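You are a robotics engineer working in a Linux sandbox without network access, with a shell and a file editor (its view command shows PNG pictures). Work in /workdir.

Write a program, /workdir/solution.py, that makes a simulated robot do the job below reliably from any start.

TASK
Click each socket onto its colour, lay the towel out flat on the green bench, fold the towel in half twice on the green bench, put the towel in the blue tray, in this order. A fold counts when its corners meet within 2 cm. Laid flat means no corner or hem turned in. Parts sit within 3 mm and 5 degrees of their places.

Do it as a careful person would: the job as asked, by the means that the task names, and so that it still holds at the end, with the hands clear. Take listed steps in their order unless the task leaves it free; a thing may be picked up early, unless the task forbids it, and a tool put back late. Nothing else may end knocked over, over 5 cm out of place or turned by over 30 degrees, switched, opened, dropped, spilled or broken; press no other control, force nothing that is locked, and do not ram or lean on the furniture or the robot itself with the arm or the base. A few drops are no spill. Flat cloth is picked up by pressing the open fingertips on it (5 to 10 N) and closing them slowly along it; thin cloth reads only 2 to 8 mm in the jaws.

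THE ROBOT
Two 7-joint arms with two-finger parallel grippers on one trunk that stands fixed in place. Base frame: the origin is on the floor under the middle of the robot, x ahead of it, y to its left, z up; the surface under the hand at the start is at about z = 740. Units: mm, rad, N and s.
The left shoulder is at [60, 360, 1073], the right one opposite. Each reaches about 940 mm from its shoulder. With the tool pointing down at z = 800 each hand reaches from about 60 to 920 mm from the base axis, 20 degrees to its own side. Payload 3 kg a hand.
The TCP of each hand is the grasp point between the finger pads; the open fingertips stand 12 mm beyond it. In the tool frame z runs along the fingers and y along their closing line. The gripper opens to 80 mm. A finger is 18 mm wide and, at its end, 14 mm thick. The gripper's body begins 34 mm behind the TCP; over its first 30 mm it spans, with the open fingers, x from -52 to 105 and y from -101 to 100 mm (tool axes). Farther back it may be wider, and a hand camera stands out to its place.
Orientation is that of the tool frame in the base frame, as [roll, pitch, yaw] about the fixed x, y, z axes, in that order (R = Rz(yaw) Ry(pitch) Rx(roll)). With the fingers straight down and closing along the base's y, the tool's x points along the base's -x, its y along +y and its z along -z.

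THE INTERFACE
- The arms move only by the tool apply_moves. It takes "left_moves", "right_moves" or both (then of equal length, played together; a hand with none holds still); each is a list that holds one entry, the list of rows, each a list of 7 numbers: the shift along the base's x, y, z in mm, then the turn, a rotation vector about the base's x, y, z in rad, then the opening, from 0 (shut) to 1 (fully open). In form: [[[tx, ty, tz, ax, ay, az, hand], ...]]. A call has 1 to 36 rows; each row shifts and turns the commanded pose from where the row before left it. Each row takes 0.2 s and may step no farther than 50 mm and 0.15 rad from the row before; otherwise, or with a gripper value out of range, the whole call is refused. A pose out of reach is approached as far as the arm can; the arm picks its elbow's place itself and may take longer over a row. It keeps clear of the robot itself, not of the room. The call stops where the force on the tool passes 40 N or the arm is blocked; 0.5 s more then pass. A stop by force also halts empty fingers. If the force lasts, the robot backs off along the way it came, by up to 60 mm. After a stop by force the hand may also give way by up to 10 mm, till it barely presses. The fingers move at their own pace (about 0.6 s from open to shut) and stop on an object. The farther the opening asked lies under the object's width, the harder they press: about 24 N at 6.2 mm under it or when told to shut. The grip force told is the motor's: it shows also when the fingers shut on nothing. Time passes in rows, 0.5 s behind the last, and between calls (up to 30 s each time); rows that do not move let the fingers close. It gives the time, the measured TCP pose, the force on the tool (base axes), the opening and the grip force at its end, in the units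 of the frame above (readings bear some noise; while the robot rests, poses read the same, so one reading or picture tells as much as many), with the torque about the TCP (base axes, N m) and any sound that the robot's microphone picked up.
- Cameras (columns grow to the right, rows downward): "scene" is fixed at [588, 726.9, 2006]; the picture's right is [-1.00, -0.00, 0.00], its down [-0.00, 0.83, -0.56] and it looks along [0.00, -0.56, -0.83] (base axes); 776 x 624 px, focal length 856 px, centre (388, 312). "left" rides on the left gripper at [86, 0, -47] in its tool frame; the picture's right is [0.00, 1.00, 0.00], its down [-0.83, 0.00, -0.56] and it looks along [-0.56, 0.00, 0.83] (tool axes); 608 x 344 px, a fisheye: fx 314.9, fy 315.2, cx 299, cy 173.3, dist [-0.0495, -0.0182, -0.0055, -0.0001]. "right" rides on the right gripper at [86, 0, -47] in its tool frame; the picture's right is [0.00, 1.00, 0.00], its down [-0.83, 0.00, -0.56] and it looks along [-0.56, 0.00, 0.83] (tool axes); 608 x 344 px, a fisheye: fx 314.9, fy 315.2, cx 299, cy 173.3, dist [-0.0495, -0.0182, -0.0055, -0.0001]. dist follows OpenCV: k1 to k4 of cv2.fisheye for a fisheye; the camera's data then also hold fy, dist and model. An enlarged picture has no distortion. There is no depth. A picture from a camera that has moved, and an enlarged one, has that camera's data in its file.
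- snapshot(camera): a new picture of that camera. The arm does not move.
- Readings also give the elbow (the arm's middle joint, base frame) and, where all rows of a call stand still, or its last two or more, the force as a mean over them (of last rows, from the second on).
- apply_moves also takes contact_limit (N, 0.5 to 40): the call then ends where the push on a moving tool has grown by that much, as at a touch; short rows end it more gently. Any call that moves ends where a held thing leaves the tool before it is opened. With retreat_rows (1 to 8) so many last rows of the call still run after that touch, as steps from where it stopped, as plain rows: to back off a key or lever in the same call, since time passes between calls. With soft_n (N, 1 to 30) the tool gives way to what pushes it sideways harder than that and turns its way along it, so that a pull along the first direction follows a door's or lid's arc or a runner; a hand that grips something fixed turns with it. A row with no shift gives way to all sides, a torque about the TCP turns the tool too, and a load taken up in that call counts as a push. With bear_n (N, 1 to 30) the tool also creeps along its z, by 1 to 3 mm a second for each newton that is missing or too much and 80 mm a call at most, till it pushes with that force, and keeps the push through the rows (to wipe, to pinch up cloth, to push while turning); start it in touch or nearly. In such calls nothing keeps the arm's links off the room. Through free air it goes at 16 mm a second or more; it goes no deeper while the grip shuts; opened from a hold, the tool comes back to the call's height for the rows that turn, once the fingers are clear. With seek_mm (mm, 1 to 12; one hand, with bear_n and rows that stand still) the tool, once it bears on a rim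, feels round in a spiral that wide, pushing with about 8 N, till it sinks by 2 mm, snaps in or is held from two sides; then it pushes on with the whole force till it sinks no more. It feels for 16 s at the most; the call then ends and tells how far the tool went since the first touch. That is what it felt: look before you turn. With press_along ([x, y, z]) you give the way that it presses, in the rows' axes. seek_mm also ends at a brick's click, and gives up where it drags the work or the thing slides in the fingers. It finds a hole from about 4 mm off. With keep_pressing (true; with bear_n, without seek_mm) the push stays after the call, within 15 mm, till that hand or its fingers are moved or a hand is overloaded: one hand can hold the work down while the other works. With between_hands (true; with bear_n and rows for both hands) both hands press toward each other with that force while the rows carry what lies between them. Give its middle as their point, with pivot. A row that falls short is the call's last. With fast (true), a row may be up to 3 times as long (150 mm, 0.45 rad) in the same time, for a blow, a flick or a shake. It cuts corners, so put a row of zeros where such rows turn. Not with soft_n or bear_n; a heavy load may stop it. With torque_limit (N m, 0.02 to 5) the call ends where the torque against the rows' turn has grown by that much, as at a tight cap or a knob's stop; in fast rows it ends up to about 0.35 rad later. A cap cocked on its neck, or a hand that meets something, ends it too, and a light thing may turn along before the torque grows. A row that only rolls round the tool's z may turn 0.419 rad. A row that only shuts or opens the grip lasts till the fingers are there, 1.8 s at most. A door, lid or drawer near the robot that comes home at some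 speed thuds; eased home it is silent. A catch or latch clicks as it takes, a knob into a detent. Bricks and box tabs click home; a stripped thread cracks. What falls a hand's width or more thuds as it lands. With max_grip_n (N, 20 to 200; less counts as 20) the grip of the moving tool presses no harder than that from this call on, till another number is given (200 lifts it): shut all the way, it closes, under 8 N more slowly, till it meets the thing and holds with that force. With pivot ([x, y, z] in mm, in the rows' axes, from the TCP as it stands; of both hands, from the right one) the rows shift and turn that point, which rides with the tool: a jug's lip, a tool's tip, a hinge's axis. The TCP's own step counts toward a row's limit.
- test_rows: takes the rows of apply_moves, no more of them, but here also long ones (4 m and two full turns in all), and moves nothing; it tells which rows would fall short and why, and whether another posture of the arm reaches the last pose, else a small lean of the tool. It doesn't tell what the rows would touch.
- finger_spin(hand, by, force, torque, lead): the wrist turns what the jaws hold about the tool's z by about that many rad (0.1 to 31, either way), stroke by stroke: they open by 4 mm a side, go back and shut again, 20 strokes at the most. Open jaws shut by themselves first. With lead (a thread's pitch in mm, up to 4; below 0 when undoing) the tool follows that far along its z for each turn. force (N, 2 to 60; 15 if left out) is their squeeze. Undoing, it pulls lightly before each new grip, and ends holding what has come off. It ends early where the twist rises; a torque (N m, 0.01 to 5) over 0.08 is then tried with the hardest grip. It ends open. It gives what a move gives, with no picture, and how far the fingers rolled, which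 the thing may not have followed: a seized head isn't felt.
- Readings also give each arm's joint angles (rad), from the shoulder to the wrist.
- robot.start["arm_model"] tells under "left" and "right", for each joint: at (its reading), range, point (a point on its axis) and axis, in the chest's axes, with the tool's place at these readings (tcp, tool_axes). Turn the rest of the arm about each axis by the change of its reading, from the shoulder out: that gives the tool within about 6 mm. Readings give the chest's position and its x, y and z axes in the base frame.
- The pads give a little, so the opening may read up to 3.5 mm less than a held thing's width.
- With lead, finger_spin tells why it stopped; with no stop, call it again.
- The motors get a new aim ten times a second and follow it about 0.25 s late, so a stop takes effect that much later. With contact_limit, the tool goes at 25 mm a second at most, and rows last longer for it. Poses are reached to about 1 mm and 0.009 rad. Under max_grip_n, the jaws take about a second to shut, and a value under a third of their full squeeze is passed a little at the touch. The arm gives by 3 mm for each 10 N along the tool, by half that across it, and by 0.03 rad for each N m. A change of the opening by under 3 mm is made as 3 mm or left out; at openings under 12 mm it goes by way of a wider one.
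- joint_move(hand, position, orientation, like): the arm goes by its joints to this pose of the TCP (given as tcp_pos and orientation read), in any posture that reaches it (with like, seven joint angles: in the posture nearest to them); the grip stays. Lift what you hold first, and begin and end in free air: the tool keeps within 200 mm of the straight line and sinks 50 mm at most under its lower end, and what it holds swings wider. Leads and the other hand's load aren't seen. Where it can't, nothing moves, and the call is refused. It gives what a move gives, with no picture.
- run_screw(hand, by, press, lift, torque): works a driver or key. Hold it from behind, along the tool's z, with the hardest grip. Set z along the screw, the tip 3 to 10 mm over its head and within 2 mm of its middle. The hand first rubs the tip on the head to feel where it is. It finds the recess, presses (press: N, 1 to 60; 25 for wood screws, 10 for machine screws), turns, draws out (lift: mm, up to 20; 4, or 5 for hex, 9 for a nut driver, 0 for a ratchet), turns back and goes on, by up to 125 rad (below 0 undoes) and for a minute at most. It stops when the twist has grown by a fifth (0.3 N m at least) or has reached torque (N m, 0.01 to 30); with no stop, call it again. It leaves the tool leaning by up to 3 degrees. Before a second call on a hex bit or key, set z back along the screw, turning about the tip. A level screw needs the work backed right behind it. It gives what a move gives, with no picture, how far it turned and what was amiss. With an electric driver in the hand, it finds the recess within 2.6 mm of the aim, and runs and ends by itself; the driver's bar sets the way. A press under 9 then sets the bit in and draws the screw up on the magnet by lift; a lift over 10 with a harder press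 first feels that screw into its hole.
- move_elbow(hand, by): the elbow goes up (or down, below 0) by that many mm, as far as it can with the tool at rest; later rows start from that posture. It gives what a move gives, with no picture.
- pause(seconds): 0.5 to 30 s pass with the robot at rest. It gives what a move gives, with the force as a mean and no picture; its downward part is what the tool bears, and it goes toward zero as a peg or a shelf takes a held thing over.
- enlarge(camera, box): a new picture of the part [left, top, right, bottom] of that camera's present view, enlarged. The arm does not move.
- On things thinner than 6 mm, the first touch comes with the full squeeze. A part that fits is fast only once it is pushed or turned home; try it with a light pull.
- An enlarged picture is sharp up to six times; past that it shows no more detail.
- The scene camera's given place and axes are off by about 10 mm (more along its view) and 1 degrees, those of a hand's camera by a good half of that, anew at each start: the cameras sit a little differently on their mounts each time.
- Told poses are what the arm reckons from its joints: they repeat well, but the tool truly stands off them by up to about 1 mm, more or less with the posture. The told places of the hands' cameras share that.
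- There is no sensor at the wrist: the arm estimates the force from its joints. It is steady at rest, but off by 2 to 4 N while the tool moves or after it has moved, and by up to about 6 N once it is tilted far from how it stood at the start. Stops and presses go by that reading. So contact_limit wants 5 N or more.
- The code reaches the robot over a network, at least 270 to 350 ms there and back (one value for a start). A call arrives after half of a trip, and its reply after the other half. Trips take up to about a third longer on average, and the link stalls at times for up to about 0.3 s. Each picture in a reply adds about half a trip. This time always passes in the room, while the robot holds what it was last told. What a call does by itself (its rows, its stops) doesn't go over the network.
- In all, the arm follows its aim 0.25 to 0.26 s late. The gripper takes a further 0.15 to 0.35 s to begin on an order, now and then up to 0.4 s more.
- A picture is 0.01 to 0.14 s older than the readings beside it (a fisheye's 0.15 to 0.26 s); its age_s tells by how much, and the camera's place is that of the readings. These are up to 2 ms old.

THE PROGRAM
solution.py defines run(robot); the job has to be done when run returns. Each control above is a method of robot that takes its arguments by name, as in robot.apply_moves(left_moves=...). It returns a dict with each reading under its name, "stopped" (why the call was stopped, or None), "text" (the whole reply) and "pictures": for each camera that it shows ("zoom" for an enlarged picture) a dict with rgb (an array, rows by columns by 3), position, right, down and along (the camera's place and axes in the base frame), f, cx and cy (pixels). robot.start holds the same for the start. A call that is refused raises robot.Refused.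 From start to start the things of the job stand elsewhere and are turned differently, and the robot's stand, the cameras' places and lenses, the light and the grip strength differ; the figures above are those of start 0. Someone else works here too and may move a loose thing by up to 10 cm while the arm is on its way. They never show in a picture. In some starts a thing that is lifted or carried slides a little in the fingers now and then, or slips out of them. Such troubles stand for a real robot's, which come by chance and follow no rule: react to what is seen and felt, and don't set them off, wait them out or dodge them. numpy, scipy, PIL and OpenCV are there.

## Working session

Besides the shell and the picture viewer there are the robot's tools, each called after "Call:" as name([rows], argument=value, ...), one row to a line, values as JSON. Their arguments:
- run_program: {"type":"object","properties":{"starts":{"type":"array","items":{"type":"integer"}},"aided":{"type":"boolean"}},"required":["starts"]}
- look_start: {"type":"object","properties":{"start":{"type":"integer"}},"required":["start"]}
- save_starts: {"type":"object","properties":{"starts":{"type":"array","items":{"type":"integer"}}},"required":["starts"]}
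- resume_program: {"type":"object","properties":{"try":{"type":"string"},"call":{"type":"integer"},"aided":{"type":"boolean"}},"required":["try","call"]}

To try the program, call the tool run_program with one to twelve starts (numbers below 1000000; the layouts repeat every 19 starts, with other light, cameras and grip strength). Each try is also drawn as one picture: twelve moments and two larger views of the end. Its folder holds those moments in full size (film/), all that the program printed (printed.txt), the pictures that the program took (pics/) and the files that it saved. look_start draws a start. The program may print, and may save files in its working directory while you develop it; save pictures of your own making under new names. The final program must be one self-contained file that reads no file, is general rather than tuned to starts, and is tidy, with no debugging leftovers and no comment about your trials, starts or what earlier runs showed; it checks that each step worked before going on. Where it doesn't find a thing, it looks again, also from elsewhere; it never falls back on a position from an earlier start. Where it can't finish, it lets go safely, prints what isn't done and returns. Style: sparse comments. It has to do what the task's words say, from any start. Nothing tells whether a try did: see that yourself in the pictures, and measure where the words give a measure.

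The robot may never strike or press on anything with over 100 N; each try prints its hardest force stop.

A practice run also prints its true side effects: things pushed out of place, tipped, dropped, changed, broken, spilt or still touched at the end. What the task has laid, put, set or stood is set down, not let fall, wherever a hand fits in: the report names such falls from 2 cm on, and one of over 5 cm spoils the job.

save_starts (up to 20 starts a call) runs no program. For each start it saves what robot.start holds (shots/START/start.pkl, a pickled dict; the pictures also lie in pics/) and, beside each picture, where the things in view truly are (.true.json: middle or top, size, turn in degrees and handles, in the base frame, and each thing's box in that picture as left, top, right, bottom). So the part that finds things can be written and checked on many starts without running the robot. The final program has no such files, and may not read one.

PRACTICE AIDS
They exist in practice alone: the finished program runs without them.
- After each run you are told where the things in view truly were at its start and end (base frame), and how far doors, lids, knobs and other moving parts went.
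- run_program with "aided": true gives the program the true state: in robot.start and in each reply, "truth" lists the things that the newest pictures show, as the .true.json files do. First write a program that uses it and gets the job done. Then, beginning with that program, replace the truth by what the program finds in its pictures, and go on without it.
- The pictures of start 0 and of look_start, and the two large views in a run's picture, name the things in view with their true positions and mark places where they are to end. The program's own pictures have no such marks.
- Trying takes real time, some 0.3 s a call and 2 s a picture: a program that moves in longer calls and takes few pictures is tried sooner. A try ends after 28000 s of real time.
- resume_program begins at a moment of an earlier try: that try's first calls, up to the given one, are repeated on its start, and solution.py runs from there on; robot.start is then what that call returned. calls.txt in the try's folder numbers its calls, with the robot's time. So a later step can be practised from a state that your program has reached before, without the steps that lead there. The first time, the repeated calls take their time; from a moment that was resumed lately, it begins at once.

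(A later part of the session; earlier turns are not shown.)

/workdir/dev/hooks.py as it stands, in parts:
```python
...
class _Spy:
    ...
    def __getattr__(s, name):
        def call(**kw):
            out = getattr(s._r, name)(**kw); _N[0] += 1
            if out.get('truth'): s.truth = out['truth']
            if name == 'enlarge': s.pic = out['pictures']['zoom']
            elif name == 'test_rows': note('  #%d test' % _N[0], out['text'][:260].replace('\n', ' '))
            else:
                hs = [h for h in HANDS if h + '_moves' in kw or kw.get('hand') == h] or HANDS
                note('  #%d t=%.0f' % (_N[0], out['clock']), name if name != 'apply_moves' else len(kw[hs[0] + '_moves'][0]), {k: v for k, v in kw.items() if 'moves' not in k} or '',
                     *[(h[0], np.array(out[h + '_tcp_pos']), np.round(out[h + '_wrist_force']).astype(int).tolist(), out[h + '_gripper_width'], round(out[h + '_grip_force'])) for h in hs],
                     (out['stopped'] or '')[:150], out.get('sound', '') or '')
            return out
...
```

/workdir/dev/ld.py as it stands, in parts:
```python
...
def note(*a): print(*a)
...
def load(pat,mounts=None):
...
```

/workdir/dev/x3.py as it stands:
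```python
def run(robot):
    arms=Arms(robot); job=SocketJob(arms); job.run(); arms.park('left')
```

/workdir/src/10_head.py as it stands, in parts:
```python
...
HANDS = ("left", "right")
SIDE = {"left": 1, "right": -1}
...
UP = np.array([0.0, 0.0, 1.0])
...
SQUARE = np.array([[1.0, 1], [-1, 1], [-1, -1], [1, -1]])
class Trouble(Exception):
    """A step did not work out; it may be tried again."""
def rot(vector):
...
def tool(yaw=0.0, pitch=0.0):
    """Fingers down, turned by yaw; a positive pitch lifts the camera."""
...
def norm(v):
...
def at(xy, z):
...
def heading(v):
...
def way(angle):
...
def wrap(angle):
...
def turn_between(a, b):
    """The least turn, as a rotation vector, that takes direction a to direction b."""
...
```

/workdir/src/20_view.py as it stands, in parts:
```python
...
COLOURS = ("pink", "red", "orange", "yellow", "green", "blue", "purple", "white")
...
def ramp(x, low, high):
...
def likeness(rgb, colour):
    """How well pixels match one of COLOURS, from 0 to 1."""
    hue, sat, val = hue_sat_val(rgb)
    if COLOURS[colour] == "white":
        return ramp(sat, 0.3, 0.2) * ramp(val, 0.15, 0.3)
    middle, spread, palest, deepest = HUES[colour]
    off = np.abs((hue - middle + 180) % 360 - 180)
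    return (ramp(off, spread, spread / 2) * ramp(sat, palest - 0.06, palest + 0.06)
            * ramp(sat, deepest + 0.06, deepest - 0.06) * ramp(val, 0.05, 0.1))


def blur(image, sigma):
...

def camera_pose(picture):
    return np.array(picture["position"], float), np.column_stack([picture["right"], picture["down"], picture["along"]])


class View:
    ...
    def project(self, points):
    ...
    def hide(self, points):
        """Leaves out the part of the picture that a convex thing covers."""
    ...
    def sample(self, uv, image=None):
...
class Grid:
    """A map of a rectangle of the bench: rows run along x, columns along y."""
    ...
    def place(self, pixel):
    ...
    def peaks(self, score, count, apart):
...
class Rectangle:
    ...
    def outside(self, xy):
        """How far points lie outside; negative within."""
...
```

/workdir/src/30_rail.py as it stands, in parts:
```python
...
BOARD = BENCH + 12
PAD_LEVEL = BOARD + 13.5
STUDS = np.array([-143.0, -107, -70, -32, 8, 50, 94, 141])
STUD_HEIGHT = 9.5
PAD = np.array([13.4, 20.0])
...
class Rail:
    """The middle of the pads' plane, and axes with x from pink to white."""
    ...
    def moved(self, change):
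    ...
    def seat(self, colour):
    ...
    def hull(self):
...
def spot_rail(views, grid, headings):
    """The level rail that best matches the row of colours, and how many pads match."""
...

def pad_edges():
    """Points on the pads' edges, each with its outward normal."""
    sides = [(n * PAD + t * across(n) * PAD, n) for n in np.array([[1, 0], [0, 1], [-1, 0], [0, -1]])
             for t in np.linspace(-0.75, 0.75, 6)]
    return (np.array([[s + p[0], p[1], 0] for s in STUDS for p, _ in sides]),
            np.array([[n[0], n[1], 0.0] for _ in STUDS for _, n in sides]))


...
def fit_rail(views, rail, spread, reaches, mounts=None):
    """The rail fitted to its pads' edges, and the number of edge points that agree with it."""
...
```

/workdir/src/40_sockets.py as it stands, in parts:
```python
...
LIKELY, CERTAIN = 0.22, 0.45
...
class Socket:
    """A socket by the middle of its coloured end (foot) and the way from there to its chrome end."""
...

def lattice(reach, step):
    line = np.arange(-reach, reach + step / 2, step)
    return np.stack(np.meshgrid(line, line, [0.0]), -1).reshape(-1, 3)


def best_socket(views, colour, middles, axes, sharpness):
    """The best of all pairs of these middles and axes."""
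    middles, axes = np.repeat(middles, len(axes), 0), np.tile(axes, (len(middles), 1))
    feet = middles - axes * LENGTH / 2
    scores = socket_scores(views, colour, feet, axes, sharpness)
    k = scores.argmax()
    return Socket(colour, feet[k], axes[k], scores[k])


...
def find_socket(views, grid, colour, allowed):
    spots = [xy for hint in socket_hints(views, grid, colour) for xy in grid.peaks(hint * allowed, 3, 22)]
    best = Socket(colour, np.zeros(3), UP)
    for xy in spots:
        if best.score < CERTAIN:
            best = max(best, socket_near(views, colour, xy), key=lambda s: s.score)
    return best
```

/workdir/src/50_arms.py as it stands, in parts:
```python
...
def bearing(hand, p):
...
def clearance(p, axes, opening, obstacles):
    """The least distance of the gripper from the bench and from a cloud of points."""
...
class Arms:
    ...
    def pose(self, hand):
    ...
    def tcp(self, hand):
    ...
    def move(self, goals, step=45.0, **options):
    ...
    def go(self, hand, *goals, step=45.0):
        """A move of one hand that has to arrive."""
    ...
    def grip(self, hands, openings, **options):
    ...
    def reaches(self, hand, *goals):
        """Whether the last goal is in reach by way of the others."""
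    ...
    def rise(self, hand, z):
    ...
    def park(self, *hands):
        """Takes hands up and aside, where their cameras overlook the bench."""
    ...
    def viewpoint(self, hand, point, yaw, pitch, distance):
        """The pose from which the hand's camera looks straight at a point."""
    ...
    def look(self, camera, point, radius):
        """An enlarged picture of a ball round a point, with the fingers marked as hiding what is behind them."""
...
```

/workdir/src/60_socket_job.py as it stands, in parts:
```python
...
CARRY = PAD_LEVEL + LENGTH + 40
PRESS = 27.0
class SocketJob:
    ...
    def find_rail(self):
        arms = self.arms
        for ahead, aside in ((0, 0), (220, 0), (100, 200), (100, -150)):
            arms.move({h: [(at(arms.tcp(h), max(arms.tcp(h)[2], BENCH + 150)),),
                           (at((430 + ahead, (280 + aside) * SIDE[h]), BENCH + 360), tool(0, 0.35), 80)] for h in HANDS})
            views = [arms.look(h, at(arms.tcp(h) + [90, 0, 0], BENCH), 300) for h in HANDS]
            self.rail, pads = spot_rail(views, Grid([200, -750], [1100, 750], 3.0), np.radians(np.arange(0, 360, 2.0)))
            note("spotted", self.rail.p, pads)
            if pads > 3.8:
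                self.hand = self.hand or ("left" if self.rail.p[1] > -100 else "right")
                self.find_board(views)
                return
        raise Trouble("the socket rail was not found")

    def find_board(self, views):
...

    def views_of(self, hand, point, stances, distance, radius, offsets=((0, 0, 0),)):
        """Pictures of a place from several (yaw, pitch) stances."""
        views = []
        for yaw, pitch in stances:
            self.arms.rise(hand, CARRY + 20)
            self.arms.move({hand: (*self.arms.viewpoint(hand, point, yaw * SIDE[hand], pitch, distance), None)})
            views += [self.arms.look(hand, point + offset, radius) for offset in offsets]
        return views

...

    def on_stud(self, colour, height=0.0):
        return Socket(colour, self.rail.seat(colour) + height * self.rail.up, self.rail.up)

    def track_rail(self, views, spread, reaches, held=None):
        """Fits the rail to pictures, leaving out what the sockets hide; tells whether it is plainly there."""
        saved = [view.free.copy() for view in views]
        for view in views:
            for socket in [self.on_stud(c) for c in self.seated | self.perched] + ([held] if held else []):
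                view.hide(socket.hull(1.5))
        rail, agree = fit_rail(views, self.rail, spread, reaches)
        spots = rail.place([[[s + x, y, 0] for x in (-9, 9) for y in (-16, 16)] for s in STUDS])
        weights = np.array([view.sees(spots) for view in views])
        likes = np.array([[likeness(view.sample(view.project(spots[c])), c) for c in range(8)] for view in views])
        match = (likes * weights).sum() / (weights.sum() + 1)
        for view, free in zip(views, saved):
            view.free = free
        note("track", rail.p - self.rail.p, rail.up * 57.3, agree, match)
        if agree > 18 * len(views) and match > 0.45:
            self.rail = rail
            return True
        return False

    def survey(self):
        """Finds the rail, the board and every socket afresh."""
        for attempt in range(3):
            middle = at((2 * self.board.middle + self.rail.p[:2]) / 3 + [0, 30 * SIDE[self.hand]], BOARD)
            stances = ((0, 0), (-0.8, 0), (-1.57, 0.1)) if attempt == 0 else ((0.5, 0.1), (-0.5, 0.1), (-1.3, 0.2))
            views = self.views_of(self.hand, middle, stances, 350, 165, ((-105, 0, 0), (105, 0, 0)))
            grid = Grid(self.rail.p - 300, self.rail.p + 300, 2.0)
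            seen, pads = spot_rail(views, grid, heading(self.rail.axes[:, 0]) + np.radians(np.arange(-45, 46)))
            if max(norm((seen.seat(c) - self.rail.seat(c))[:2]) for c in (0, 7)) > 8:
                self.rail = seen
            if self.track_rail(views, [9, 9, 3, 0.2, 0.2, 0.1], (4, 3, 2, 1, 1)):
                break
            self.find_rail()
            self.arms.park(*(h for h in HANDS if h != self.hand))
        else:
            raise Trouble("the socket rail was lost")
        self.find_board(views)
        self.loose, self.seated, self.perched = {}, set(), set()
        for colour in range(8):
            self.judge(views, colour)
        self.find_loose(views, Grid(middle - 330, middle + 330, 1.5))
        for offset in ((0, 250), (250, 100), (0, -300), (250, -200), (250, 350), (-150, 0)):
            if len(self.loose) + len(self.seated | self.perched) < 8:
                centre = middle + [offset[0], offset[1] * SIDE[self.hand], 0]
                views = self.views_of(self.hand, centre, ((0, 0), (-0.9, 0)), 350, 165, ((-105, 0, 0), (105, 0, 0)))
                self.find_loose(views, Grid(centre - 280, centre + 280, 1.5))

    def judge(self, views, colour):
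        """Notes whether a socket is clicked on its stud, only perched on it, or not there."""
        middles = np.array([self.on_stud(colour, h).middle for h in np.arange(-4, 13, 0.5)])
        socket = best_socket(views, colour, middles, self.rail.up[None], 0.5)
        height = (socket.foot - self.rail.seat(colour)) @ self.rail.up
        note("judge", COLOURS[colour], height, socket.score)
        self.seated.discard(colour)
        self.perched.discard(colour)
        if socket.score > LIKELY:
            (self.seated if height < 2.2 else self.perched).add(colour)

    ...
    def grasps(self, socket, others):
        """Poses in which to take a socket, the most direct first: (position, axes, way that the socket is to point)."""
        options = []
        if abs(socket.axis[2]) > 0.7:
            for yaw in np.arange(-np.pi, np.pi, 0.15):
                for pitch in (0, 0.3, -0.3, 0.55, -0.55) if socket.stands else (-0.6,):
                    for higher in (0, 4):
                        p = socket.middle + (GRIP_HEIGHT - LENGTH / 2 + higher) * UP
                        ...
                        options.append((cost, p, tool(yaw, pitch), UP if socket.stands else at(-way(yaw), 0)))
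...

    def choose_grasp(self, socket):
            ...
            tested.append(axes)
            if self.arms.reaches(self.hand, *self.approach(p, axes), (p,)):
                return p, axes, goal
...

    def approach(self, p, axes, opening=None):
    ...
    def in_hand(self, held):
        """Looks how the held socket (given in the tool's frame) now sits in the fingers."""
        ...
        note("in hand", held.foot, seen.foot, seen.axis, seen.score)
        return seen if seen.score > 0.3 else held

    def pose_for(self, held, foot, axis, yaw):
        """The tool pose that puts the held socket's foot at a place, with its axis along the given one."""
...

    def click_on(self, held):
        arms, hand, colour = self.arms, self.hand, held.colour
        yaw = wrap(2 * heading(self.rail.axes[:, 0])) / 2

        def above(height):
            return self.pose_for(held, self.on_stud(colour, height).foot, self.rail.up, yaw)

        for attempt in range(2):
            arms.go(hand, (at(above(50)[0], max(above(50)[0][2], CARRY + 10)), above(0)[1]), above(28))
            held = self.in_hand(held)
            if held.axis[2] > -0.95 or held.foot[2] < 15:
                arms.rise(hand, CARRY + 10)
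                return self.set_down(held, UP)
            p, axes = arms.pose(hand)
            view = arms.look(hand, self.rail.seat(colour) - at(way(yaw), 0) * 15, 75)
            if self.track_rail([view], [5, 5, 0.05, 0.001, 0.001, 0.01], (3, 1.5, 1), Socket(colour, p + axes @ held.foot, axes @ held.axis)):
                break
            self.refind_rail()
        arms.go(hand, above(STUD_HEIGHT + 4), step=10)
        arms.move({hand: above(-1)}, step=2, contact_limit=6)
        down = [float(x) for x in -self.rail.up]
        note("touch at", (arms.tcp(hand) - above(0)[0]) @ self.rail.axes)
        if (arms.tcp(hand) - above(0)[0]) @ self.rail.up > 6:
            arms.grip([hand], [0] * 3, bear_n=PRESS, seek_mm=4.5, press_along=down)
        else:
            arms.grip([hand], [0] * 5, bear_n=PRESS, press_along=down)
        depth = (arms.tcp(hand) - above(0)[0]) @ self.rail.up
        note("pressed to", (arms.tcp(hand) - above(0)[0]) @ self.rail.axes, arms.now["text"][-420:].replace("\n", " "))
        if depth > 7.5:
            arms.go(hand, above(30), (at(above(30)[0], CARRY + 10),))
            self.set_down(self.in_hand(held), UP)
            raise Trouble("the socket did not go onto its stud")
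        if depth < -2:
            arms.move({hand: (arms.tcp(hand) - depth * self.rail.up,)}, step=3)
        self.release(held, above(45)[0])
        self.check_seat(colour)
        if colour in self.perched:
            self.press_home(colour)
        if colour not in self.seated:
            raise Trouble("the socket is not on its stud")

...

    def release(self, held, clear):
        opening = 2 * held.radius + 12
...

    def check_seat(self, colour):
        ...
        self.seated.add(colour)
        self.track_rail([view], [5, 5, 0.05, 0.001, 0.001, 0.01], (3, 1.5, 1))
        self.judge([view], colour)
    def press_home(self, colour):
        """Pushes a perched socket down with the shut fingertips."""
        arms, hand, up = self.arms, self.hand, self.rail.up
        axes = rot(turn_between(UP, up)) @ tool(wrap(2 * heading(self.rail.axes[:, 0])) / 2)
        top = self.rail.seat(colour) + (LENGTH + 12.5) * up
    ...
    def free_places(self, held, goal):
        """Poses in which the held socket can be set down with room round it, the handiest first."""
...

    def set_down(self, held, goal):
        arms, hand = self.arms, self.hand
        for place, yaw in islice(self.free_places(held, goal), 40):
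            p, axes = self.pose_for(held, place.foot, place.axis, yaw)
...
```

```bash
cd /workdir && sed -i "s/out.get('sound', '') or '')/out.get('heard', '') or '')/" dev/hooks.py; grep -E "^(##|TROUBLE|in hand|touch|pressed|judge|stands|set down|close)" runs/010_start0/log.txt | sed -E 's/^(pressed to [^ ]*).*(heard: [a-z]*).*/\1 \2/; s/^(pressed to [^ ]*) [^h].*/\1/' | cut -c1-70 | head -90 | paste - - - 
```

```text
judge pink 2.00 0.09	judge red 1.50 0.09	judge orange 4.00 0.10
judge yellow 4.00 0.08	judge green 7.00 0.08	judge blue 0.50 0.08
judge purple 2.00 0.06	judge white 5.50 0.06	## pink [441.7,175.3,774.0] [0.0,-0.0,0.0,-0.29]
close [2.25,-0.75,0.0] [0.0,0.0,1.0] 0.47	in hand [0.4,-0.0,22.0] [1.4,0.0,20.5] [-0.01,0.01,-1.0] 0.23	touch at [0.1,0.3,9.3]
pressed to [0.27,0.54,-2.69] heard: snap	judge pink 2.50 0.52	judge pink 2.00 0.53
## red [520.4,251.8,774.0] [0.0,-0.0,0.0,-0.29]	close [5.0,-1.2,0.0] [0.0,0.0,1.0] 0.48	in hand [-0.8,-0.0,22.5] [1.8,-0.0,21.0] [-0.07,-0.0,-1.0] 0.21
touch at [-0.2,0.4,8.7]	pressed to [-0.16,0.3,-3.96] heard: snap	judge red 2.50 0.51
judge red 2.00 0.52	## orange [349.7,235.1,774.0] [0.0,-0.0,0.0,-0.29]	close [2.5,-1.5,0.0] [0.0,0.0,1.0] 0.50
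in hand [0.8,0.0,22.1] [0.8,-0.0,21.6] [0.0,-0.0,-1.0] 0.32	touch at [-0.2,1.1,9.3]	pressed to [-0.36,0.5,0.96] heard: snap
judge orange 2.50 0.55	judge orange 1.50 0.54	## yellow [553.2,169.8,774.0] [0.0,-0.0,0.0,-0.89]
close [3.0,-1.25,0.0] [0.0,0.0,1.0] 0.51	in hand [0.1,0.0,22.4] [0.7,-0.0,22.4] [-0.04,-0.0,-1.0] 0.25	touch at [0.1,-0.2,9.9]
pressed to [-0.12,-2.34,2.4]	judge yellow 8.00 0.37	judge yellow 3.00 0.45
TROUBLE the socket is not on its stud	judge pink 0.50 0.53	judge red 0.50 0.52
judge orange 1.00 0.57	judge yellow 1.50 0.59	judge green 7.50 0.08
judge blue 1.00 0.09	judge purple 2.00 0.06	judge white 4.00 0.07
## green [617.5,246.8,774.0] [0.0,-0.0,0.0,-0.29]	close [2.5,0.0,0.0] [0.0,0.0,1.0] 0.49	in hand [0.5,0.0,22.3] [-0.1,0.0,21.8] [0.03,0.0,-1.0] 0.22
touch at [0.0,-0.7,11.1]	pressed to [0.21,1.67,-0.14] heard: snap	judge green 1.50 0.54
## blue [311.0,223.6,774.0] [0.0,-0.0,0.0,-0.29]	close [1.75,-3.0,0.0] [0.0,0.0,1.0] 0.48	TROUBLE a hand did not get through: out of reach
judge pink 0.50 0.53	judge red 0.50 0.51	judge orange 0.50 0.58
judge yellow 1.50 0.56	judge green 0.50 0.62	judge blue 1.00 0.10
judge purple 2.00 0.07	judge white 4.50 0.07	## purple [373.8,179.5,774.0] [0.0,-0.0,0.0,-0.29]
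close [2.0,-1.25,0.0] [0.0,0.0,1.0] 0.51	in hand [-0.3,-0.0,21.7] [1.7,-0.0,20.7] [-0.04,-0.0,-1.0] 0.32	touch at [1.1,0.8,9.9]
pressed to [1.14,0.91,0.21] heard: snap	judge purple 1.50 0.54	## blue [311.0,223.0,774.0] [0.0,-0.0,0.0,1.51]
close [0.5,1.5,0.0] [0.0,0.0,1.0] 0.45	in hand [-0.3,-0.0,21.7] [1.8,0.0,21.7] [-0.03,0.0,-1.0] 0.28	touch at [-0.4,0.3,10.5]
pressed to [-2.59,1.75,0.17] heard: snap	judge blue 3.00 0.50	judge blue 1.50 0.52
## white [298.7,309.2,757.0] [-0.87,-0.09,0.0,1.67]	close [-1.25,0.5,0.0] [-0.07,1.0,0.0] 0.49	in hand [16.1,0.0,22.1] [21.5,0.0,21.9] [-0.74,-0.0,-0.67] 0.29
set down [0.21,0.19,3.09]	stands [508.0,215.2,752.0] [0.0,0.0,1.0] 0.54	## white [508.0,215.2,774.0] [0.0,-0.0,0.0,-0.29]
close [2.25,2.25,0.0] [0.0,0.0,1.0] 0.46	in hand [0.0,0.0,21.7] [-1.5,-0.0,21.7] [0.0,-0.0,-1.0] 0.25	in hand [0.0,0.0,21.7] [-0.5,0.0,22.2] [-0.0,-0.0,-1.0] 0.27
touch at [-0.2,0.0,9.5]	pressed to [3.08,-3.36,-0.1]	judge white -3.50 0.14
TROUBLE the socket is not on its stud	judge pink 0.50 0.51	judge red 1.50 0.47
```

```bash
cd /workdir && for s in 0 9 10 2; do grep -E "^rail" runs/010_start$s/log.txt | tail -1; done; head -24 runs/010_start0/log.txt | grep t= | cut -c1-150; cat > dev/sum.sh <<'E'
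#!/bin/bash
grep -E "^(##|TROUBLE|in hand|touch|pressed|stands|set down|close|$2)" /workdir/runs/$1/log.txt | sed -E 's/^(pressed to [^ ]*).*(heard: [a-z]*).*/\1 \2/; s/^(pressed to [^ ]*) [^h].*/\1/; s/-0\.0,/0,/g; s/0\.0,/0,/g' | cut -c1-80 | tr '\n' '|' | sed 's/##/\n##/g'
E
chmod +x dev/sum.sh; dev/sum.sh 010_start9 xx | sed -n '6,16p' | cut -c1-420; echo; dev/sum.sh 010_start10 xx | cut -c1-300 | head -14; grep "found red" runs/010_start2/log.txt | head -3
```

```text
rail [511.8,109.7,765.5] [0.2,0.3,57.3] 959 [-1.5,3.6,4.7,0.0,0.4,0.1] [3.4,4.3,-3.8,1.1,-0.0,-0.4]
rail [515.4,163.2,765.5] [-0.1,0.4,57.3] 1023 [-0.1,3.7,-4.2,0.1,0.3,-0.9] [0.8,5.3,-8.5,0.9,-0.4,-0.9]
rail [585.9,118.7,763.5] [0.1,-11.1,56.2] 1107 [1.94,1.13,0.98,0.42,0.14,0.41] [1.8,-5.4,5.8,-0.2,-0.1,0.2]
rail [572.8,67.6,762.0] [0.0,-15.0,55.3] 1103 [-0.5,-4.4,7.1,-0.3,-0.4,0.2] [3.2,3.5,-4.6,0.7,0.3,0.6]
  #1 t=2 5  (l [430.1,280.0,1100.1] (0 -1 -1) 80.00 0) (r [430.0,-280.5,1099.6] (0 0 0) 80.00 0)  
  #4 t=6 2  (l [430.2,300.1,1099.6] (-1 0 -1) 80.00 0)  
  #5 t=9 10  (r [461.6,111.4,938.7] (1 0 0) 80.00 0)  
  #7 t=12 9  (r [448.7,37.6,918.7] (2 -1 0) 80.00 0)  
  #9 t=15 10  (r [500.1,96.1,940.2] (-1 -1 -1) 80.00 0)  
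  #11 t=20 16  (r [428.8,-300.1,1101.5] (0 1 -1) 80.00 0)  
  #12 t=22 8  (l [521.2,122.3,943.9] (0 0 0) 80.00 0)  
  #14 t=25 9  (l [428.3,109.1,926.6] (-1 0 0) 80.00 0)  
  #16 t=28 8  (l [474.9,142.7,938.8] (0 -2 -1) 80.00 0)  
  #18 t=32 9  (l [504.4,75.0,941.4] (0 -1 1) 80.00 0)  
  #20 t=34 2  (r [430.2,-300.2,1100.2] (0 -1 -2) 80.00 0)  
## orange [399.9,320.2,766.0] [0,0,0,-1.49]|close [-0.25,0.75,0.0] [0,0,1.0] 0.53|in hand [-0.1,0,25.9] [-0.4,0,26.9] [-0.07,0,-1.0] 0.25|touch at [-0.2,-0.8,8.5]|pressed to [-0.7,-1.03,-0.27] heard: snap|
## pink [601.4,256.9,774.0] [0,0,0,-0.29]|close [-0.5,-0.75,0.0] [0,0,1.0] 0.43|in hand [-0.1,0,22.9] [1.4,0,21.4] [0,-0.01,-1.0] 0.33|touch at [0.8,-0.4,10.9]|pressed to [6.0,-4.0,5.9]|TROUBLE the socket is not on its stud|
## red [555.9,278.0,774.0] [0,0,0,-0.29]|close [-1.5,0.25,0.0] [0,0,1.0] 0.54|in hand [0,0,21.9] [1.5,0,20.9] [-0.04,0.01,-1.0] 0.24|touch at [1.1,-0.2,12.4]|pressed to [1.14,-1.0,3.53]|
## blue [343.9,346.9,757.0] [-0.59,-0.11,0,-1.38]|close [0.25,-1.0,0.0] [-0.16,0.99,0.0] 0.34|TROUBLE no room to set a socket down|
## blue [344.3,347.8,757.0] [-0.59,-0.1,0,-1.41]|close [0.25,-2.25,0.0] [-0.16,0.99,0.0] 0.26|TROUBLE no room to set a socket down|
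## blue [344.0,347.6,757.0] [-0.59,-0.1,0,-1.41]|close [0.25,-1.75,0.0] [-0.16,0.99,0.0] 0.24|TROUBLE no room to set a socket down|
## blue [343.6,347.4,757.0] [-0.59,-0.1,0,-1.41]|close [0.25,-2.0,0.0] [-0.13,0.99,0.0] 0.29|TROUBLE no room to set a socket down|
## blue [343.3,347.6,757.0] [-0.59,-0.08,0,-1.44]|close [0.25,-1.5,0.0] [-0.13,0.99,0.0] 0.29|TROUBLE no room to set a socket down|
## blue [343.6,347.6,757.0] [-0.59,-0.08,0,-1.44]|close [0.25,-1.25,0.0] [-0.13,0.99,0.0] 0.31|TROUBLE no room to set a socket down|
## blue [343.7,347.3,757.0] [-0.59,-0.08,0,-1.44]|close [0.25,-0.75,0.0] [-0.13,0.99,0.0] 0.33|TROUBLE no room to set a socket down|


## pink [359.1,291.6,774.0] [0,0,0,-0.29]|close [-0.75,1.75,0.0] [0,0,1.0] 0.04|TROUBLE the socket is not where it was|
## orange [335.4,172.5,774.0] [0,0,0,-0.29]|close [-0.25,-1.5,0.0] [0,0,1.0] 0.55|in hand [-0.3,0,21.1] [-1.3,0,22.6] [0,0,-1.0] 0.32|touch at [-0.3,-0.7,8.8]|pressed to [-2.8,-5.0,0.9]|TROUBLE the socket is not on its stud|
## yellow [480.9,212.2,774.0] [0,0,0,1.06]|close [0,-1.5,0.0] [0,0,1.0] 0.54|in hand [0.1,0,22.3] [0.1,0,22.3] [0,0,-1.0] 0.43|touch at [-0.1,-0.4,10.9]|pressed to [1.35,-0.23,2.07] heard: snap|
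## green [458.7,276.0,774.0] [0,0,0,-0.29]|close [1.5,-2.25,0.0] [0,0,1.0] 0.48|in hand [-0.1,0,22.1] [-0.1,0,23.1] [0,0,-1.0] 0.44|touch at [0.5,0.1,9.2]|pressed to [2.17,2.88,0.54] heard: snap|
## blue [377.4,212.2,774.0] [0,0,0,-0.29]|close [-0.25,-1.5,0.0] [0,0,1.0] 0.57|in hand [-0.7,0,22.2] [-0.2,0,23.2] [0,0.01,-1.0] 0.39|touch at [0.8,-0.3,9.3]|pressed to [0.86,-0.33,0.72] heard: snap|
## purple [518.4,234.0,774.0] [0,0,0,-0.29]|close [0,-0.5,0.0] [0,0,1.0] 0.51|in hand [0.4,0,22.4] [0.4,0,23.4] [0,0,-1.0] 0.41|touch at [0.2,0.3,7.9]|pressed to [0.49,-0.31,0.52] heard: snap|
## white [397.9,279.2,774.0] [0,0,0,-0.29]|close [-0.25,-1.25,0.0] [0,0,1.0] 0.44|in hand [0.1,0,22.1] [-0.9,0,23.6] [0,0,-1.0] 0.40|in hand [-0.9,0,23.6] [0.1,0,22.1] [0,0,-1.0] 0.35|touch at [-1.2,0,7.9]|pressed to [-1.4,0.82,0.96] heard: snap|
## pink [319.9,250.5,774.0] [0,0,0,-0.29]|close [-1.0,-1.25,0.0] [0,0,1.0] 0.51|TROUBLE a hand did not get through: out of reach|TROUBLE the socket rail was lost|
## pink [320.8,251.2,774.0] [0,0,0,1.21]|close [-1.25,-2.75,0.0] [0,0,1.0] 0.44|in hand [-0.2,0,21.7] [-0.7,0,21.7] [0,0,-1.0] 0.32|touch at [0.6,0,10.6]|pressed to [-1.0,0,-8.3] heard: snap|
## red [509.9,-28.1,757.0] [0.32,0.51,0,-3.7]|close [4.0,-2.5,0.0] [0.79,-0.62,0.0] 0.04|TROUBLE the socket is not where it was|TROUBLE the socket rail was lost|
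## red [536.0,335.2,757.0] [-0.59,-0.11,0,-1.38]|close [-0.5,1.5,0.0] [-0.16,0.99,0.0] 0.42|in hand [-10.6,0,19.0] [-8.9,0,21.3] [0.76,0,-0.65] 0.29|set down [0.41,-0.57,1.39]|stands [358.9,169.3,752.0] [0,0,1.0] 0.22|
## red [358.9,169.3,774.0] [0,0,0,-0.29]|close [-0.5,0.25,0.0] [0,0,1.0] 0.58|in hand [-0.1,0,22.2] [-0.6,0,23.7] [0,0,-1.0] 0.41|touch at [-0.1,-0.1,7.9]|pressed to [-0.7,0.1,-5.6] heard: snap|TROUBLE the socket rail was lost|TROUBLE the socket rail was lost|TROUBLE the socket rail was lost|TROUBLE
found red [495.2,-64.7,747.9] [0.82,-0.58,0.0] 0.26
found red [494.7,-64.7,747.9] [0.79,-0.61,0.0] 0.26
found red [494.7,-65.4,747.9] [0.81,-0.59,0.0] 0.25
```

```bash
cd /workdir && grep -E "^(track|spotted)" runs/010_start10/log.txt | cut -c7-70 | sed -n '1,45p' | paste - - -; echo; grep -E "^(track|## white)" runs/010_start0/log.txt | cut -c1-70 | grep -A6 -m2 "## white" | paste - - -
```

```text
d [587.0,126.0,765.5] 6.58	[1.3,-4.7,-2.7] [0.2,-11.1,56.2] 899 0.99	[2.2,-4.2,-2.7] [0.1,-11.1,56.2] 923 0.99
[1.13,1.38,0.02] [0.0,-11.1,56.2] 71 0.85	[-2.33,1.28,0.0] [0.0,-11.1,56.2] 11 0.51	[0.8,-3.63,-1.57] [-0.1,-0.6,57.3] 926 0.97
[1.74,0.9,0.02] [-0.2,-0.5,57.3] 85 0.95	[-0.18,-0.42,0.02] [-0.2,-0.5,57.3] 65 0.92	[0.24,-0.07,0.01] [-0.2,-0.5,57.3] 93 0.95
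[-0.3,-0.15,0.03] [-0.2,-0.5,57.3] 59 0.81	[-1.45,-2.74,0.01] [-0.2,-0.5,57.3] 95 0.87	[-0.31,-0.44,0.03] [-0.1,-0.5,57.3] 60 0.93
[0.2,0.09,0.02] [-0.1,-0.5,57.3] 102 0.93	[-0.23,-0.06,0.02] [-0.1,-0.5,57.3] 37 0.91	[0.0,-0.13,0.02] [-0.1,-0.6,57.3] 103 0.96
[-1.45,-0.31,0.01] [-0.0,-0.6,57.3] 18 0.80	[-0.3,-9.2,-1.0] [0.1,-0.1,57.3] 242 0.75	[-1.61,-0.8,-0.0] [0.1,-0.1,57.3] 20 0.83
[-0.59,-0.32,-0.02] [0.1,-0.1,57.3] 59 0.92	[-0.19,-1.23,-0.54] [-0.1,-0.7,57.3] 84 0.28	d [578.0,153.0,765.5] 6.12
[2.91,0.53,-1.3] [0.1,0.4,57.3] 58 0.22	d [578.0,153.0,765.5] 6.10	[2.0,-1.07,0.06] [0.5,0.7,57.3] 71 0.27
d [578.0,153.0,765.5] 6.21	[2.4,-11.2,-2.7] [-0.3,0.1,57.3] 321 0.83	[0.74,1.94,0.01] [-0.3,0.1,57.3] 66 0.92
[0.6,0.13,0.0] [-0.3,0.2,57.3] 47 0.91	[1.9,-2.45,-1.59] [-0.2,-0.4,57.3] 76 0.21	d [578.0,153.0,765.5] 6.06
[3.45,0.37,-0.82] [0.2,0.2,57.3] 56 0.21	d [578.0,153.0,765.5] 6.06	[4.0,1.4,-1.6] [-0.0,-0.2,57.3] 52 0.19
d [578.0,150.0,765.5] 6.02	[2.9,-7.9,-2.3] [-0.1,0.1,57.3] 368 0.86	[0.72,1.6,0.01] [-0.2,0.1,57.3] 57 0.92
[-0.11,-0.08,0.01] [-0.2,0.1,57.3] 56 0.93	[0.64,-1.41,-2.09] [-0.6,-3.7,57.2] 57 0.17	d [578.0,153.0,765.5] 6.00
[4.1,1.2,-1.2] [0.1,-0.1,57.3] 40 0.19	d [578.0,153.0,765.5] 5.95	[4.3,1.1,-1.9] [-0.1,-0.0,57.3] 41 0.19
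d [578.0,153.0,765.5] 5.95	[3.9,-3.26,-1.6] [-0.4,-2.8,57.2] 65 0.31	d [578.0,153.0,765.5] 5.96

## white [298.7,309.2,757.0] [-0.87,-0.09,0.0,1.67]	## white [508.0,215.2,774.0] [0.0,-0.0,0.0,-0.29]	track [-1.27,0.14,0.01] [0.3,0.5,57.3] 18 0.79
track [1.3,1.45,-0.59] [0.4,-0.0,57.3] 55 0.31	track [1.14,2.3,0.0] [0.0,-0.0,57.3] 5 0.62	track [1.63,1.33,-0.37] [0.6,0.8,57.3] 48 0.32
track [0.57,2.14,-0.0] [-0.0,0.0,57.3] 5 0.17	track [1.4,-7.6,-2.3] [-0.1,0.9,57.3] 113 0.65	
```

```bash
cd /workdir && cat > dev/t.py <<'E'
exec(open('/workdir/dev/ld.py').read())
cal=pickle.load(open('/workdir/dev/cal.pkl','rb')); F=pickle.load(open('/workdir/dev/socks.pkl','rb'))
for st in (0,9,13,1):
    V=load(f'007_start{st}/p*board*',cal[st][2])+load(f'007_start{st}/p*rail*',cal[st][2]); zs=[]
    for c in range(8):
        f,a=F[st,c]
        if a[2]>.9 and f[2]>750:
            s=best_socket(V,c,np.concatenate([f+[0,0,16+z]+lattice(1.5,.5) for z in np.arange(-3,3.1,.25)]),UP[None],.3); zs.append(s.foot[2])
    print(st,cal[st][0][2]-np.median(zs),np.array(zs))
E
python3 dev/t.py
```

```text
0 14.47319164633575 [750.25 750.   750.   749.75 749.75 749.   749.25]
9 14.553708742870299 [750.25 750.75 750.5  750.   750.   751.75]
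13 12.960103637870816 [750.25 749.5  750.   750.25 751.   751.   752.  ]
1 13.946043859002543 [752.   752.   752.25 752.75 751.25 752.5  751.75]
```

```bash
cd /workdir && python3 - <<'E'
s=open('src/30_rail.py').read()
s=s.replace("PAD_LEVEL = BOARD + 13.5","PAD_LEVEL = BOARD + 14").replace("STUD_HEIGHT = 9.5","STUD_HEIGHT = 9.3").replace("np.linspace(-0.75, 0.75, 6)]","np.linspace(-0.85, 0.85, 10)]")
s=s.replace('''def pad_edges():''','''def rail_match(views, rails):
    """How well rails match the pictures, from 0 to 1: coloured pads on a black ground."""
    pads = [[s + x, y, 0] for s in STUDS for x, y in SQUARE * (PAD - 2.5)]
    ground = [[s + x, y, 0] for s in STUDS for x, y in np.r_[SQUARE * (PAD + [2.5, -4]), SQUARE * (PAD + [-4, 2.5])]]
    points = np.array([rail.p for rail in rails])[:, None] + np.array(pads + ground) @ np.array([rail.axes.T for rail in rails])
    total = weight = 0
    for view in views:
        uv = view.project(points)
        rgb, free = view.sample(uv), view.sample(uv, view.free)
        like = np.concatenate([likeness(rgb[:, 4 * c:4 * c + 4], c) * ramp(rgb[:, 4 * c:4 * c + 4].max(2), 30, 130 if c == 7 else 45)
                               for c in range(8)] + [ramp(rgb[:, 32:].max(2), 75, 45)], 1)
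        total, weight = total + like * free, weight + free
    return np.sqrt(total[:, :32].sum(1) / (weight[:, :32].sum(1) + 1) * total[:, 32:].sum(1) / (weight[:, 32:].sum(1) + 1))


def match_rail(views, rail, reach, may_tilt):
    """The best match among rails shifted by up to reach; if they may tilt, they also turn, roll and sink."""
    def best(changes):
        rails = [rail.moved(np.array(change, float)) for change in changes]
        return rails[(rail_match(views, rails) - 0.001 * np.linalg.norm(np.array(changes)[:, :3], axis=1)).argmax()]

    for _ in range(3 if may_tilt else 1):
        rail = best([[*shift, 0, 0, turn] for shift in lattice(reach, reach / 5)
                     for turn in (np.arange(-3, 4) * reach / 800 if may_tilt else [0])])
        if may_tilt:
            level = turn_between(rail.up, UP)
            tilts = [np.zeros(3)] + [level + roll * rail.axes[:, 0] for roll in (0, 0.17, -0.17, 0.3, -0.3)]
            rail = best([[*(shift + z * UP), *tilt] for shift in lattice(2, 2) for z in (0, -3, 3, -7, -12, 12) for tilt in tilts])
        reach = max(reach / 2, 5)
    return rail


def pad_edges():''')
open('src/30_rail.py','w').write(s)

s=open('src/40_sockets.py').read()
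lat=s[s.index("def lattice"):s.index("def best_socket")]
s=s.replace(lat,"")
s=s.replace('''        if COLOURS[colour] == "white":
            like *= rgb.min(2) / 255
''','''        if COLOURS[colour] == "white":
            like *= rgb.min(2) / 255
        elif COLOURS[colour] != "green":
            large = cv2.morphologyEx(np.uint8(blur(like, 2) > 0.3), cv2.MORPH_OPEN, disc(26 / grid.cell))
            like *= 1 - cv2.dilate(large, disc(45 / grid.cell))
''').replace("grid.peaks(hint * allowed, 3, 22)","grid.peaks(hint * allowed, 4, 22)")
open('src/40_sockets.py','w').write(s)
s=open('src/20_view.py').read()
s=s.replace("def camera_pose(",'''def disc(radius):
    return cv2.getStructuringElement(cv2.MORPH_ELLIPSE, (2 * int(radius) + 1,) * 2)


'''+lat+"def camera_pose(")
open('src/20_view.py','w').write(s)

s=open('src/60_socket_job.py').read()
def cut(a,b,new):
    global s
    i=s.index(a); j=s.index(b,i); s=s[:i]+new+s[j:]
cut("    def views_of","    def on_stud",'''    def views_of(self, hand, point, stances, breadth=0.6, offsets=((0, 0, 0),)):
        """Pictures of a place from several (yaw, pitch, distance) stances."""
        views = []
        for yaw, pitch, distance in stances:
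            p, axes = self.arms.viewpoint(hand, point, yaw * SIDE[hand], pitch, distance)
            here = self.arms.tcp(hand)
            self.arms.move({hand: [(at(here, max(here[2], CARRY)),), (at(p, max(p[2], CARRY)), axes), (p,)]})
            views += [self.arms.look(hand, point + offset, breadth * distance) for offset in offsets]
        return views

    def calibrate(self):
        """Works out how the hand cameras truly sit, from pictures of the rail."""
        views = []
        for hand in sorted(HANDS, key=lambda h: h == self.hand):
            self.arms.park(*(h for h in HANDS if h != hand))
            stances = ((0, 0.1, 330), (0, 0, 160), (-0.9, -0.2, 240), (-1.7, 0.3, 180), (-1.4, 0.1, 350))
            if hand == self.hand:
                stances = ((0, 0, 360), (0.7, 0.5, 260), (0.8, 0, 135), (0, 0, 135), (-0.8, 0, 135), (-1.6, 0, 135),
                           (-2.3, 0, 135), (-1.57, 0.55, 260), (-1.2, 0, 360))
            views += self.views_of(hand, self.rail.p, stances)
        self.rail, agree = fit_rail(views, self.rail, [30, 30, 10, 0.3, 0.3, 0.3], (4, 4, 2, 1, 1), self.arms.mounts)
        note("rail", self.rail.p, self.rail.up * 57.3, agree)
        if self.rail.up[2] > 0.9997 and abs(self.rail.p[2] - PAD_LEVEL) < 5:
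            self.rail.p[2] = PAD_LEVEL
            self.rail, agree = fit_rail(views, self.rail, [30, 30, 0.02, 0.3, 0.3, 0.3], (2, 1, 1), self.arms.mounts)
        note("rail", self.rail.p, self.rail.up * 57.3, agree, *[self.arms.mounts[h] * [1, 1, 1, 57, 57, 57] for h in HANDS])

''')
cut("    def track_rail","        self.find_board(views)\n        self.loose",'''    def track_rail(self, views, afresh=False, held=None):
        """Fits the rail to pictures, leaving out what the sockets hide; tells whether it is plainly there.

        Afresh, it may lie anywhere near and at another tilt; otherwise it has only slid a little.
        """
        rail = self.rail
        if afresh:
            grid = Grid(rail.p - 320, rail.p + 320, 2.0)
            seen, _ = spot_rail(views, grid, heading(rail.axes[:, 0]) + np.radians(np.arange(-60, 61)))
            rails = [rail, match_rail(views, rail, 6, False), match_rail(views, seen, 15, True)]
            rail = rails[(rail_match(views, rails) + [0.06, 0.04, 0]).argmax()]
        saved = [view.free.copy() for view in views]
        for view in views:
            for socket in [Socket(c, rail.seat(c), rail.up) for c in self.seated | self.perched] + ([held] if held else []):
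                view.hide(socket.hull(1.5))
        if afresh:
            rail, agree = fit_rail(views, rail, [9, 9, 3, 0.2, 0.2, 0.1], (3, 3, 2, 1))
            if rail.up[2] > 0.9997 and abs(rail.p[2] - PAD_LEVEL) < 3:
                level = Rail(at(rail.p, PAD_LEVEL), rot([0, 0, heading(rail.axes[:, 0])]))
                rail, agree = fit_rail(views, level, [9, 9, 0.02, 1e-4, 1e-4, 0.1], (2, 1))
        else:
            rail, agree = fit_rail(views, match_rail(views, rail, 8, False), [5, 5, 0.02, 1e-4, 1e-4, 0.01], (3, 1.5, 1))
        match = rail_match(views, [rail])[0]
        for view, free in zip(views, saved):
            view.free = free
        note("track", rail.p - self.rail.p, rail.up * 57.3, agree, match)
        if agree > 14 * len(views) and match > 0.55:
            self.rail = rail
            return True
        return False

    def survey(self):
        """Finds the rail, the board and every socket afresh."""
        for turn in (0, 0.3, -0.3):
            middle = at((2 * self.board.middle + self.rail.p[:2]) / 3 + [0, 30 * SIDE[self.hand]], BOARD)
            stances = [(yaw + turn, 0.05, 350) for yaw in (0, -0.8, -1.57)]
            views = self.views_of(self.hand, middle, stances, 0.47, ((-105, 0, 0), (105, 0, 0)))
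            if self.track_rail(views, afresh=True):
                break
            self.find_rail()
            self.arms.park(*(h for h in HANDS if h != self.hand))
        else:
            raise Trouble("the socket rail was lost")
''')
s=s.replace("self.views_of(self.hand, centre, ((0, 0), (-0.9, 0)), 350, 165, ((-105","self.views_of(self.hand, centre, ((0, 0, 350), (-0.9, 0, 350)), 0.47, ((-105")
s=s.replace("(self.seated if height < 2.2 else self.perched).add(colour)","(self.seated if height < 2.2 else self.perched).add(colour)")
s=s.replace("                if socket.score > LIKELY:\n                    self.loose","                if socket.score > LIKELY + 0.08 * (not socket.stands):\n                    self.loose")
s=s.replace("if self.arms.reaches(self.hand, *self.approach(p, axes), (p,)):","if self.arms.reaches(self.hand, *self.approach(p, axes), (p,), (p - at(12 * way(bearing(self.hand, p)), 0),)):")
s=s.replace('''        return seen if seen.score > 0.3 else held
''','''        shifted = norm(seen.foot - held.foot) > 2.5 or norm(seen.axis - held.axis) > 0.09
        return seen if shifted and seen.score > LIKELY else held
''')
cut("    def click_on","    def release",'''    def click_on(self, held):
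        arms, hand, colour = self.arms, self.hand, held.colour

        def above(height):
            return self.pose_for(held, self.on_stud(colour, height).foot, self.rail.up, self.rail_yaw())

        def offset():
            return (arms.tcp(hand) - above(0)[0]) @ self.rail.axes

        def find_stud():
            p, axes = arms.pose(hand)
            view = arms.look(hand, self.rail.seat(colour) - 15 * at(way(self.rail_yaw()), 0), 75)
            return self.track_rail([view], held=Socket(colour, p + axes @ held.foot, axes @ held.axis))

        for attempt in range(5):
            if norm(offset()[:2]) > 10:
                arms.go(hand, (at(above(50)[0], max(above(50)[0][2], CARRY + 10)), above(0)[1]), above(26))
            else:
                arms.go(hand, above(32), above(26), step=15)
            held = self.in_hand(held)
            if held.axis[2] > -0.96 or held.foot[2] < 16:
                break
            if not find_stud():
                self.refind_rail()
                continue
            for height in (6, 4.5, 3, 2):
                arms.move({hand: above(STUD_HEIGHT + height)}, step=10)
                if norm(offset()[:2]) < 0.45:
                    break
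            arms.move({hand: above(-1)}, step=2, contact_limit=7)
            snapped = self.snapped()
            note("touch at", offset())
            for seek in ({}, {"seek_mm": 4.0}, {})[attempt > 0:]:
                if not snapped:
                    arms.grip([hand], [0] * (2 if seek else 4), bear_n=PRESS if seek or offset()[2] < 8.7 else 14,
                              press_along=[float(x) for x in -self.rail.up], **seek)
                    snapped = self.snapped()
                    note("pressed to", offset(), seek, snapped)
            if offset()[2] < -2:
                arms.move({hand: (arms.tcp(hand) - offset()[2] * self.rail.up,)}, step=3)
            if not snapped:
                find_stud()
                held = self.in_hand(held)
                note("pressed at", offset())
            if snapped or norm(offset()[:2]) < 2.5 and offset()[2] < 6.5:
                self.release(held, arms.tcp(hand) + 45 * self.rail.up)
                self.check_seat(colour)
                if colour in self.perched:
                    self.press_home(colour)
                if colour not in self.seated:
                    raise Trouble("the socket is not on its stud")
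                return
        arms.rise(hand, CARRY + 10)
        self.set_down(held, UP)

    def rail_yaw(self):
        return wrap(2 * heading(self.rail.axes[:, 0])) / 2

    def snapped(self):
        return any(sound in str(self.arms.now.get("heard")) for sound in ("snap", "click"))

    def refind_rail(self):
        views = self.views_of(self.hand, self.rail.p, ((-1.57, 0.2, 340), (-0.7, 0, 340), (0, 0, 340)), 0.7)
        if self.track_rail(views, afresh=True):
            self.find_board(views)

''')
s=s.replace("self.track_rail([view], [5, 5, 0.05, 0.001, 0.001, 0.01], (3, 1.5, 1))","self.track_rail([view])").replace("tool(wrap(2 * heading(self.rail.axes[:, 0])) / 2)","tool(self.rail_yaw())")
cut("        options = []\n        for xy in Grid(self.board","    def set_down",'''        spots = Grid(self.board.middle - 200, self.board.middle + 200, 20.0).xy.reshape(-1, 2)
        spots = spots[(self.board.outside(spots) < -28) & (np.linalg.norm(spots - [60, 360 * SIDE[self.hand]], axis=1) > 340)]
        room = np.array([np.linalg.norm(tall[:, :2] - xy, axis=1).min() for xy in spots])
        spots = spots[np.argsort(np.linalg.norm(spots - best, axis=1) + 10 * np.maximum(55 - room, 0))]
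        for yaw in np.array([-0.8, -1.57, 0, -2.3, 0.8, 1.57] if held.axis[0] < 0 else [0, -1.57, 1.57, -0.8, 0.8]) * SIDE[self.hand]:
            axis = UP if goal[2] > 0.5 else at(-way(yaw), 0)
            places = (Socket(held.colour, at(xy, BOARD + held.radius * (goal[2] < 0.5)), axis) for xy in spots)
            clear = (place for place in places if np.linalg.norm(tall - place.middle, axis=1).min() > held.radius + 16
                     and clearance(*self.pose_for(held, place.foot, axis, yaw), 2 * held.radius + 14, tall) > 6)
            yield from ((place, yaw) for place in islice(clear, 0, 12, 4))

''')
s=s.replace("islice(self.free_places(held, goal), 40)","self.free_places(held, goal)")
open('src/60_socket_job.py','w').write(s)
E
cat > dev/t.py <<'E'
exec(open('/workdir/dev/ld.py').read())
V=load('010_start10/v*')[-7:]; V=[v for v in load('010_start10/v*') if 'views_of' in v.name or 'listcomp' in v.name][-6:]
j=SocketJob(None); j.rail=Rail(np.array([578,153,766.]),rot([0,0,np.pi-.1]))
for se in (set(),set(range(8))):
    j.rail=Rail(np.array([578,153,766.]),rot([0,0,np.pi-.1])); j.seated=se; t=time.time(); print(j.track_rail(V,afresh=True),j.rail.p,time.time()-t)
cal=pickle.load(open('/workdir/dev/cal.pkl','rb'))
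for st in cal:
    V=load(f'007_start{st}/p*board*',cal[st][2]); j.seated=set(); j.rail=Rail(at(cal[st][0][:2]+30,766),rot([0,0,heading(cal[st][1][:,0])+.2])); j.track_rail(V,afresh=True); print(j.rail.p-cal[st][0])
E
python3 dev/t.py; sed -i 's/^grep -E "^(##/grep -E "^(rail |##/' dev/sum.sh; sed -i "s/ | sed -E 's\/^(pressed to \[^ \]\*).\*(heard: \[a-z\]\*).\*\/\\\\1 \\\\2\/; s\/^(pressed to \[^ \]\*) \[^h\].\*\/\\\\1\/; / | sed -E '/" dev/sum.sh; cat dev/sum.sh; dev/build.sh dev/x3.py
```

```text
track [ 2.03 -9.89 -0.08] [ 0.   0.  57.3] 623 0.7477038
True [580.03 143.11 765.92] 1.013688325881958
track [  1.94 -10.44  -0.08] [ 0.   0.  57.3] 296 0.90370965
True [579.94 142.56 765.92] 0.9395551681518555
track [-30.85 -28.97  -0.14] [ 0.01  0.   57.3 ] 1117 0.79872924
[-0.85  1.03  1.64]
track [-30.22 -29.46  -0.13] [ 0.01 -0.   57.3 ] 1256 0.81354874
[-0.22  0.54  0.94]
track [-30.96 -28.36  -0.12] [ 0.01 -0.   57.3 ] 713 0.78229916
[-0.96  1.64  2.67]
track [-30.01 -29.88   0.03] [-0.01  0.   57.3 ] 1253 0.81010306
[-0.01  0.12  0.09]
track [-30.32 -29.77  -3.05] [ -0.14 -14.62  55.4 ] 1350 0.65263027
[-0.32  0.23  0.29]
track [-29.92 -30.07  -1.64] [  0.21 -10.96  56.24] 1405 0.7374965
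[ 0.08 -0.07 -0.12]
#!/bin/bash
grep -E "^(rail |##|TROUBLE|in hand|touch|pressed|stands|set down|close|$2)" /workdir/runs/$1/log.txt | sed -E 's/-0\.0,/0,/g; s/0\.0,/0,/g' | cut -c1-80 | tr '\n' '|' | sed 's/##/\n##/g'
1157 solution.py
```

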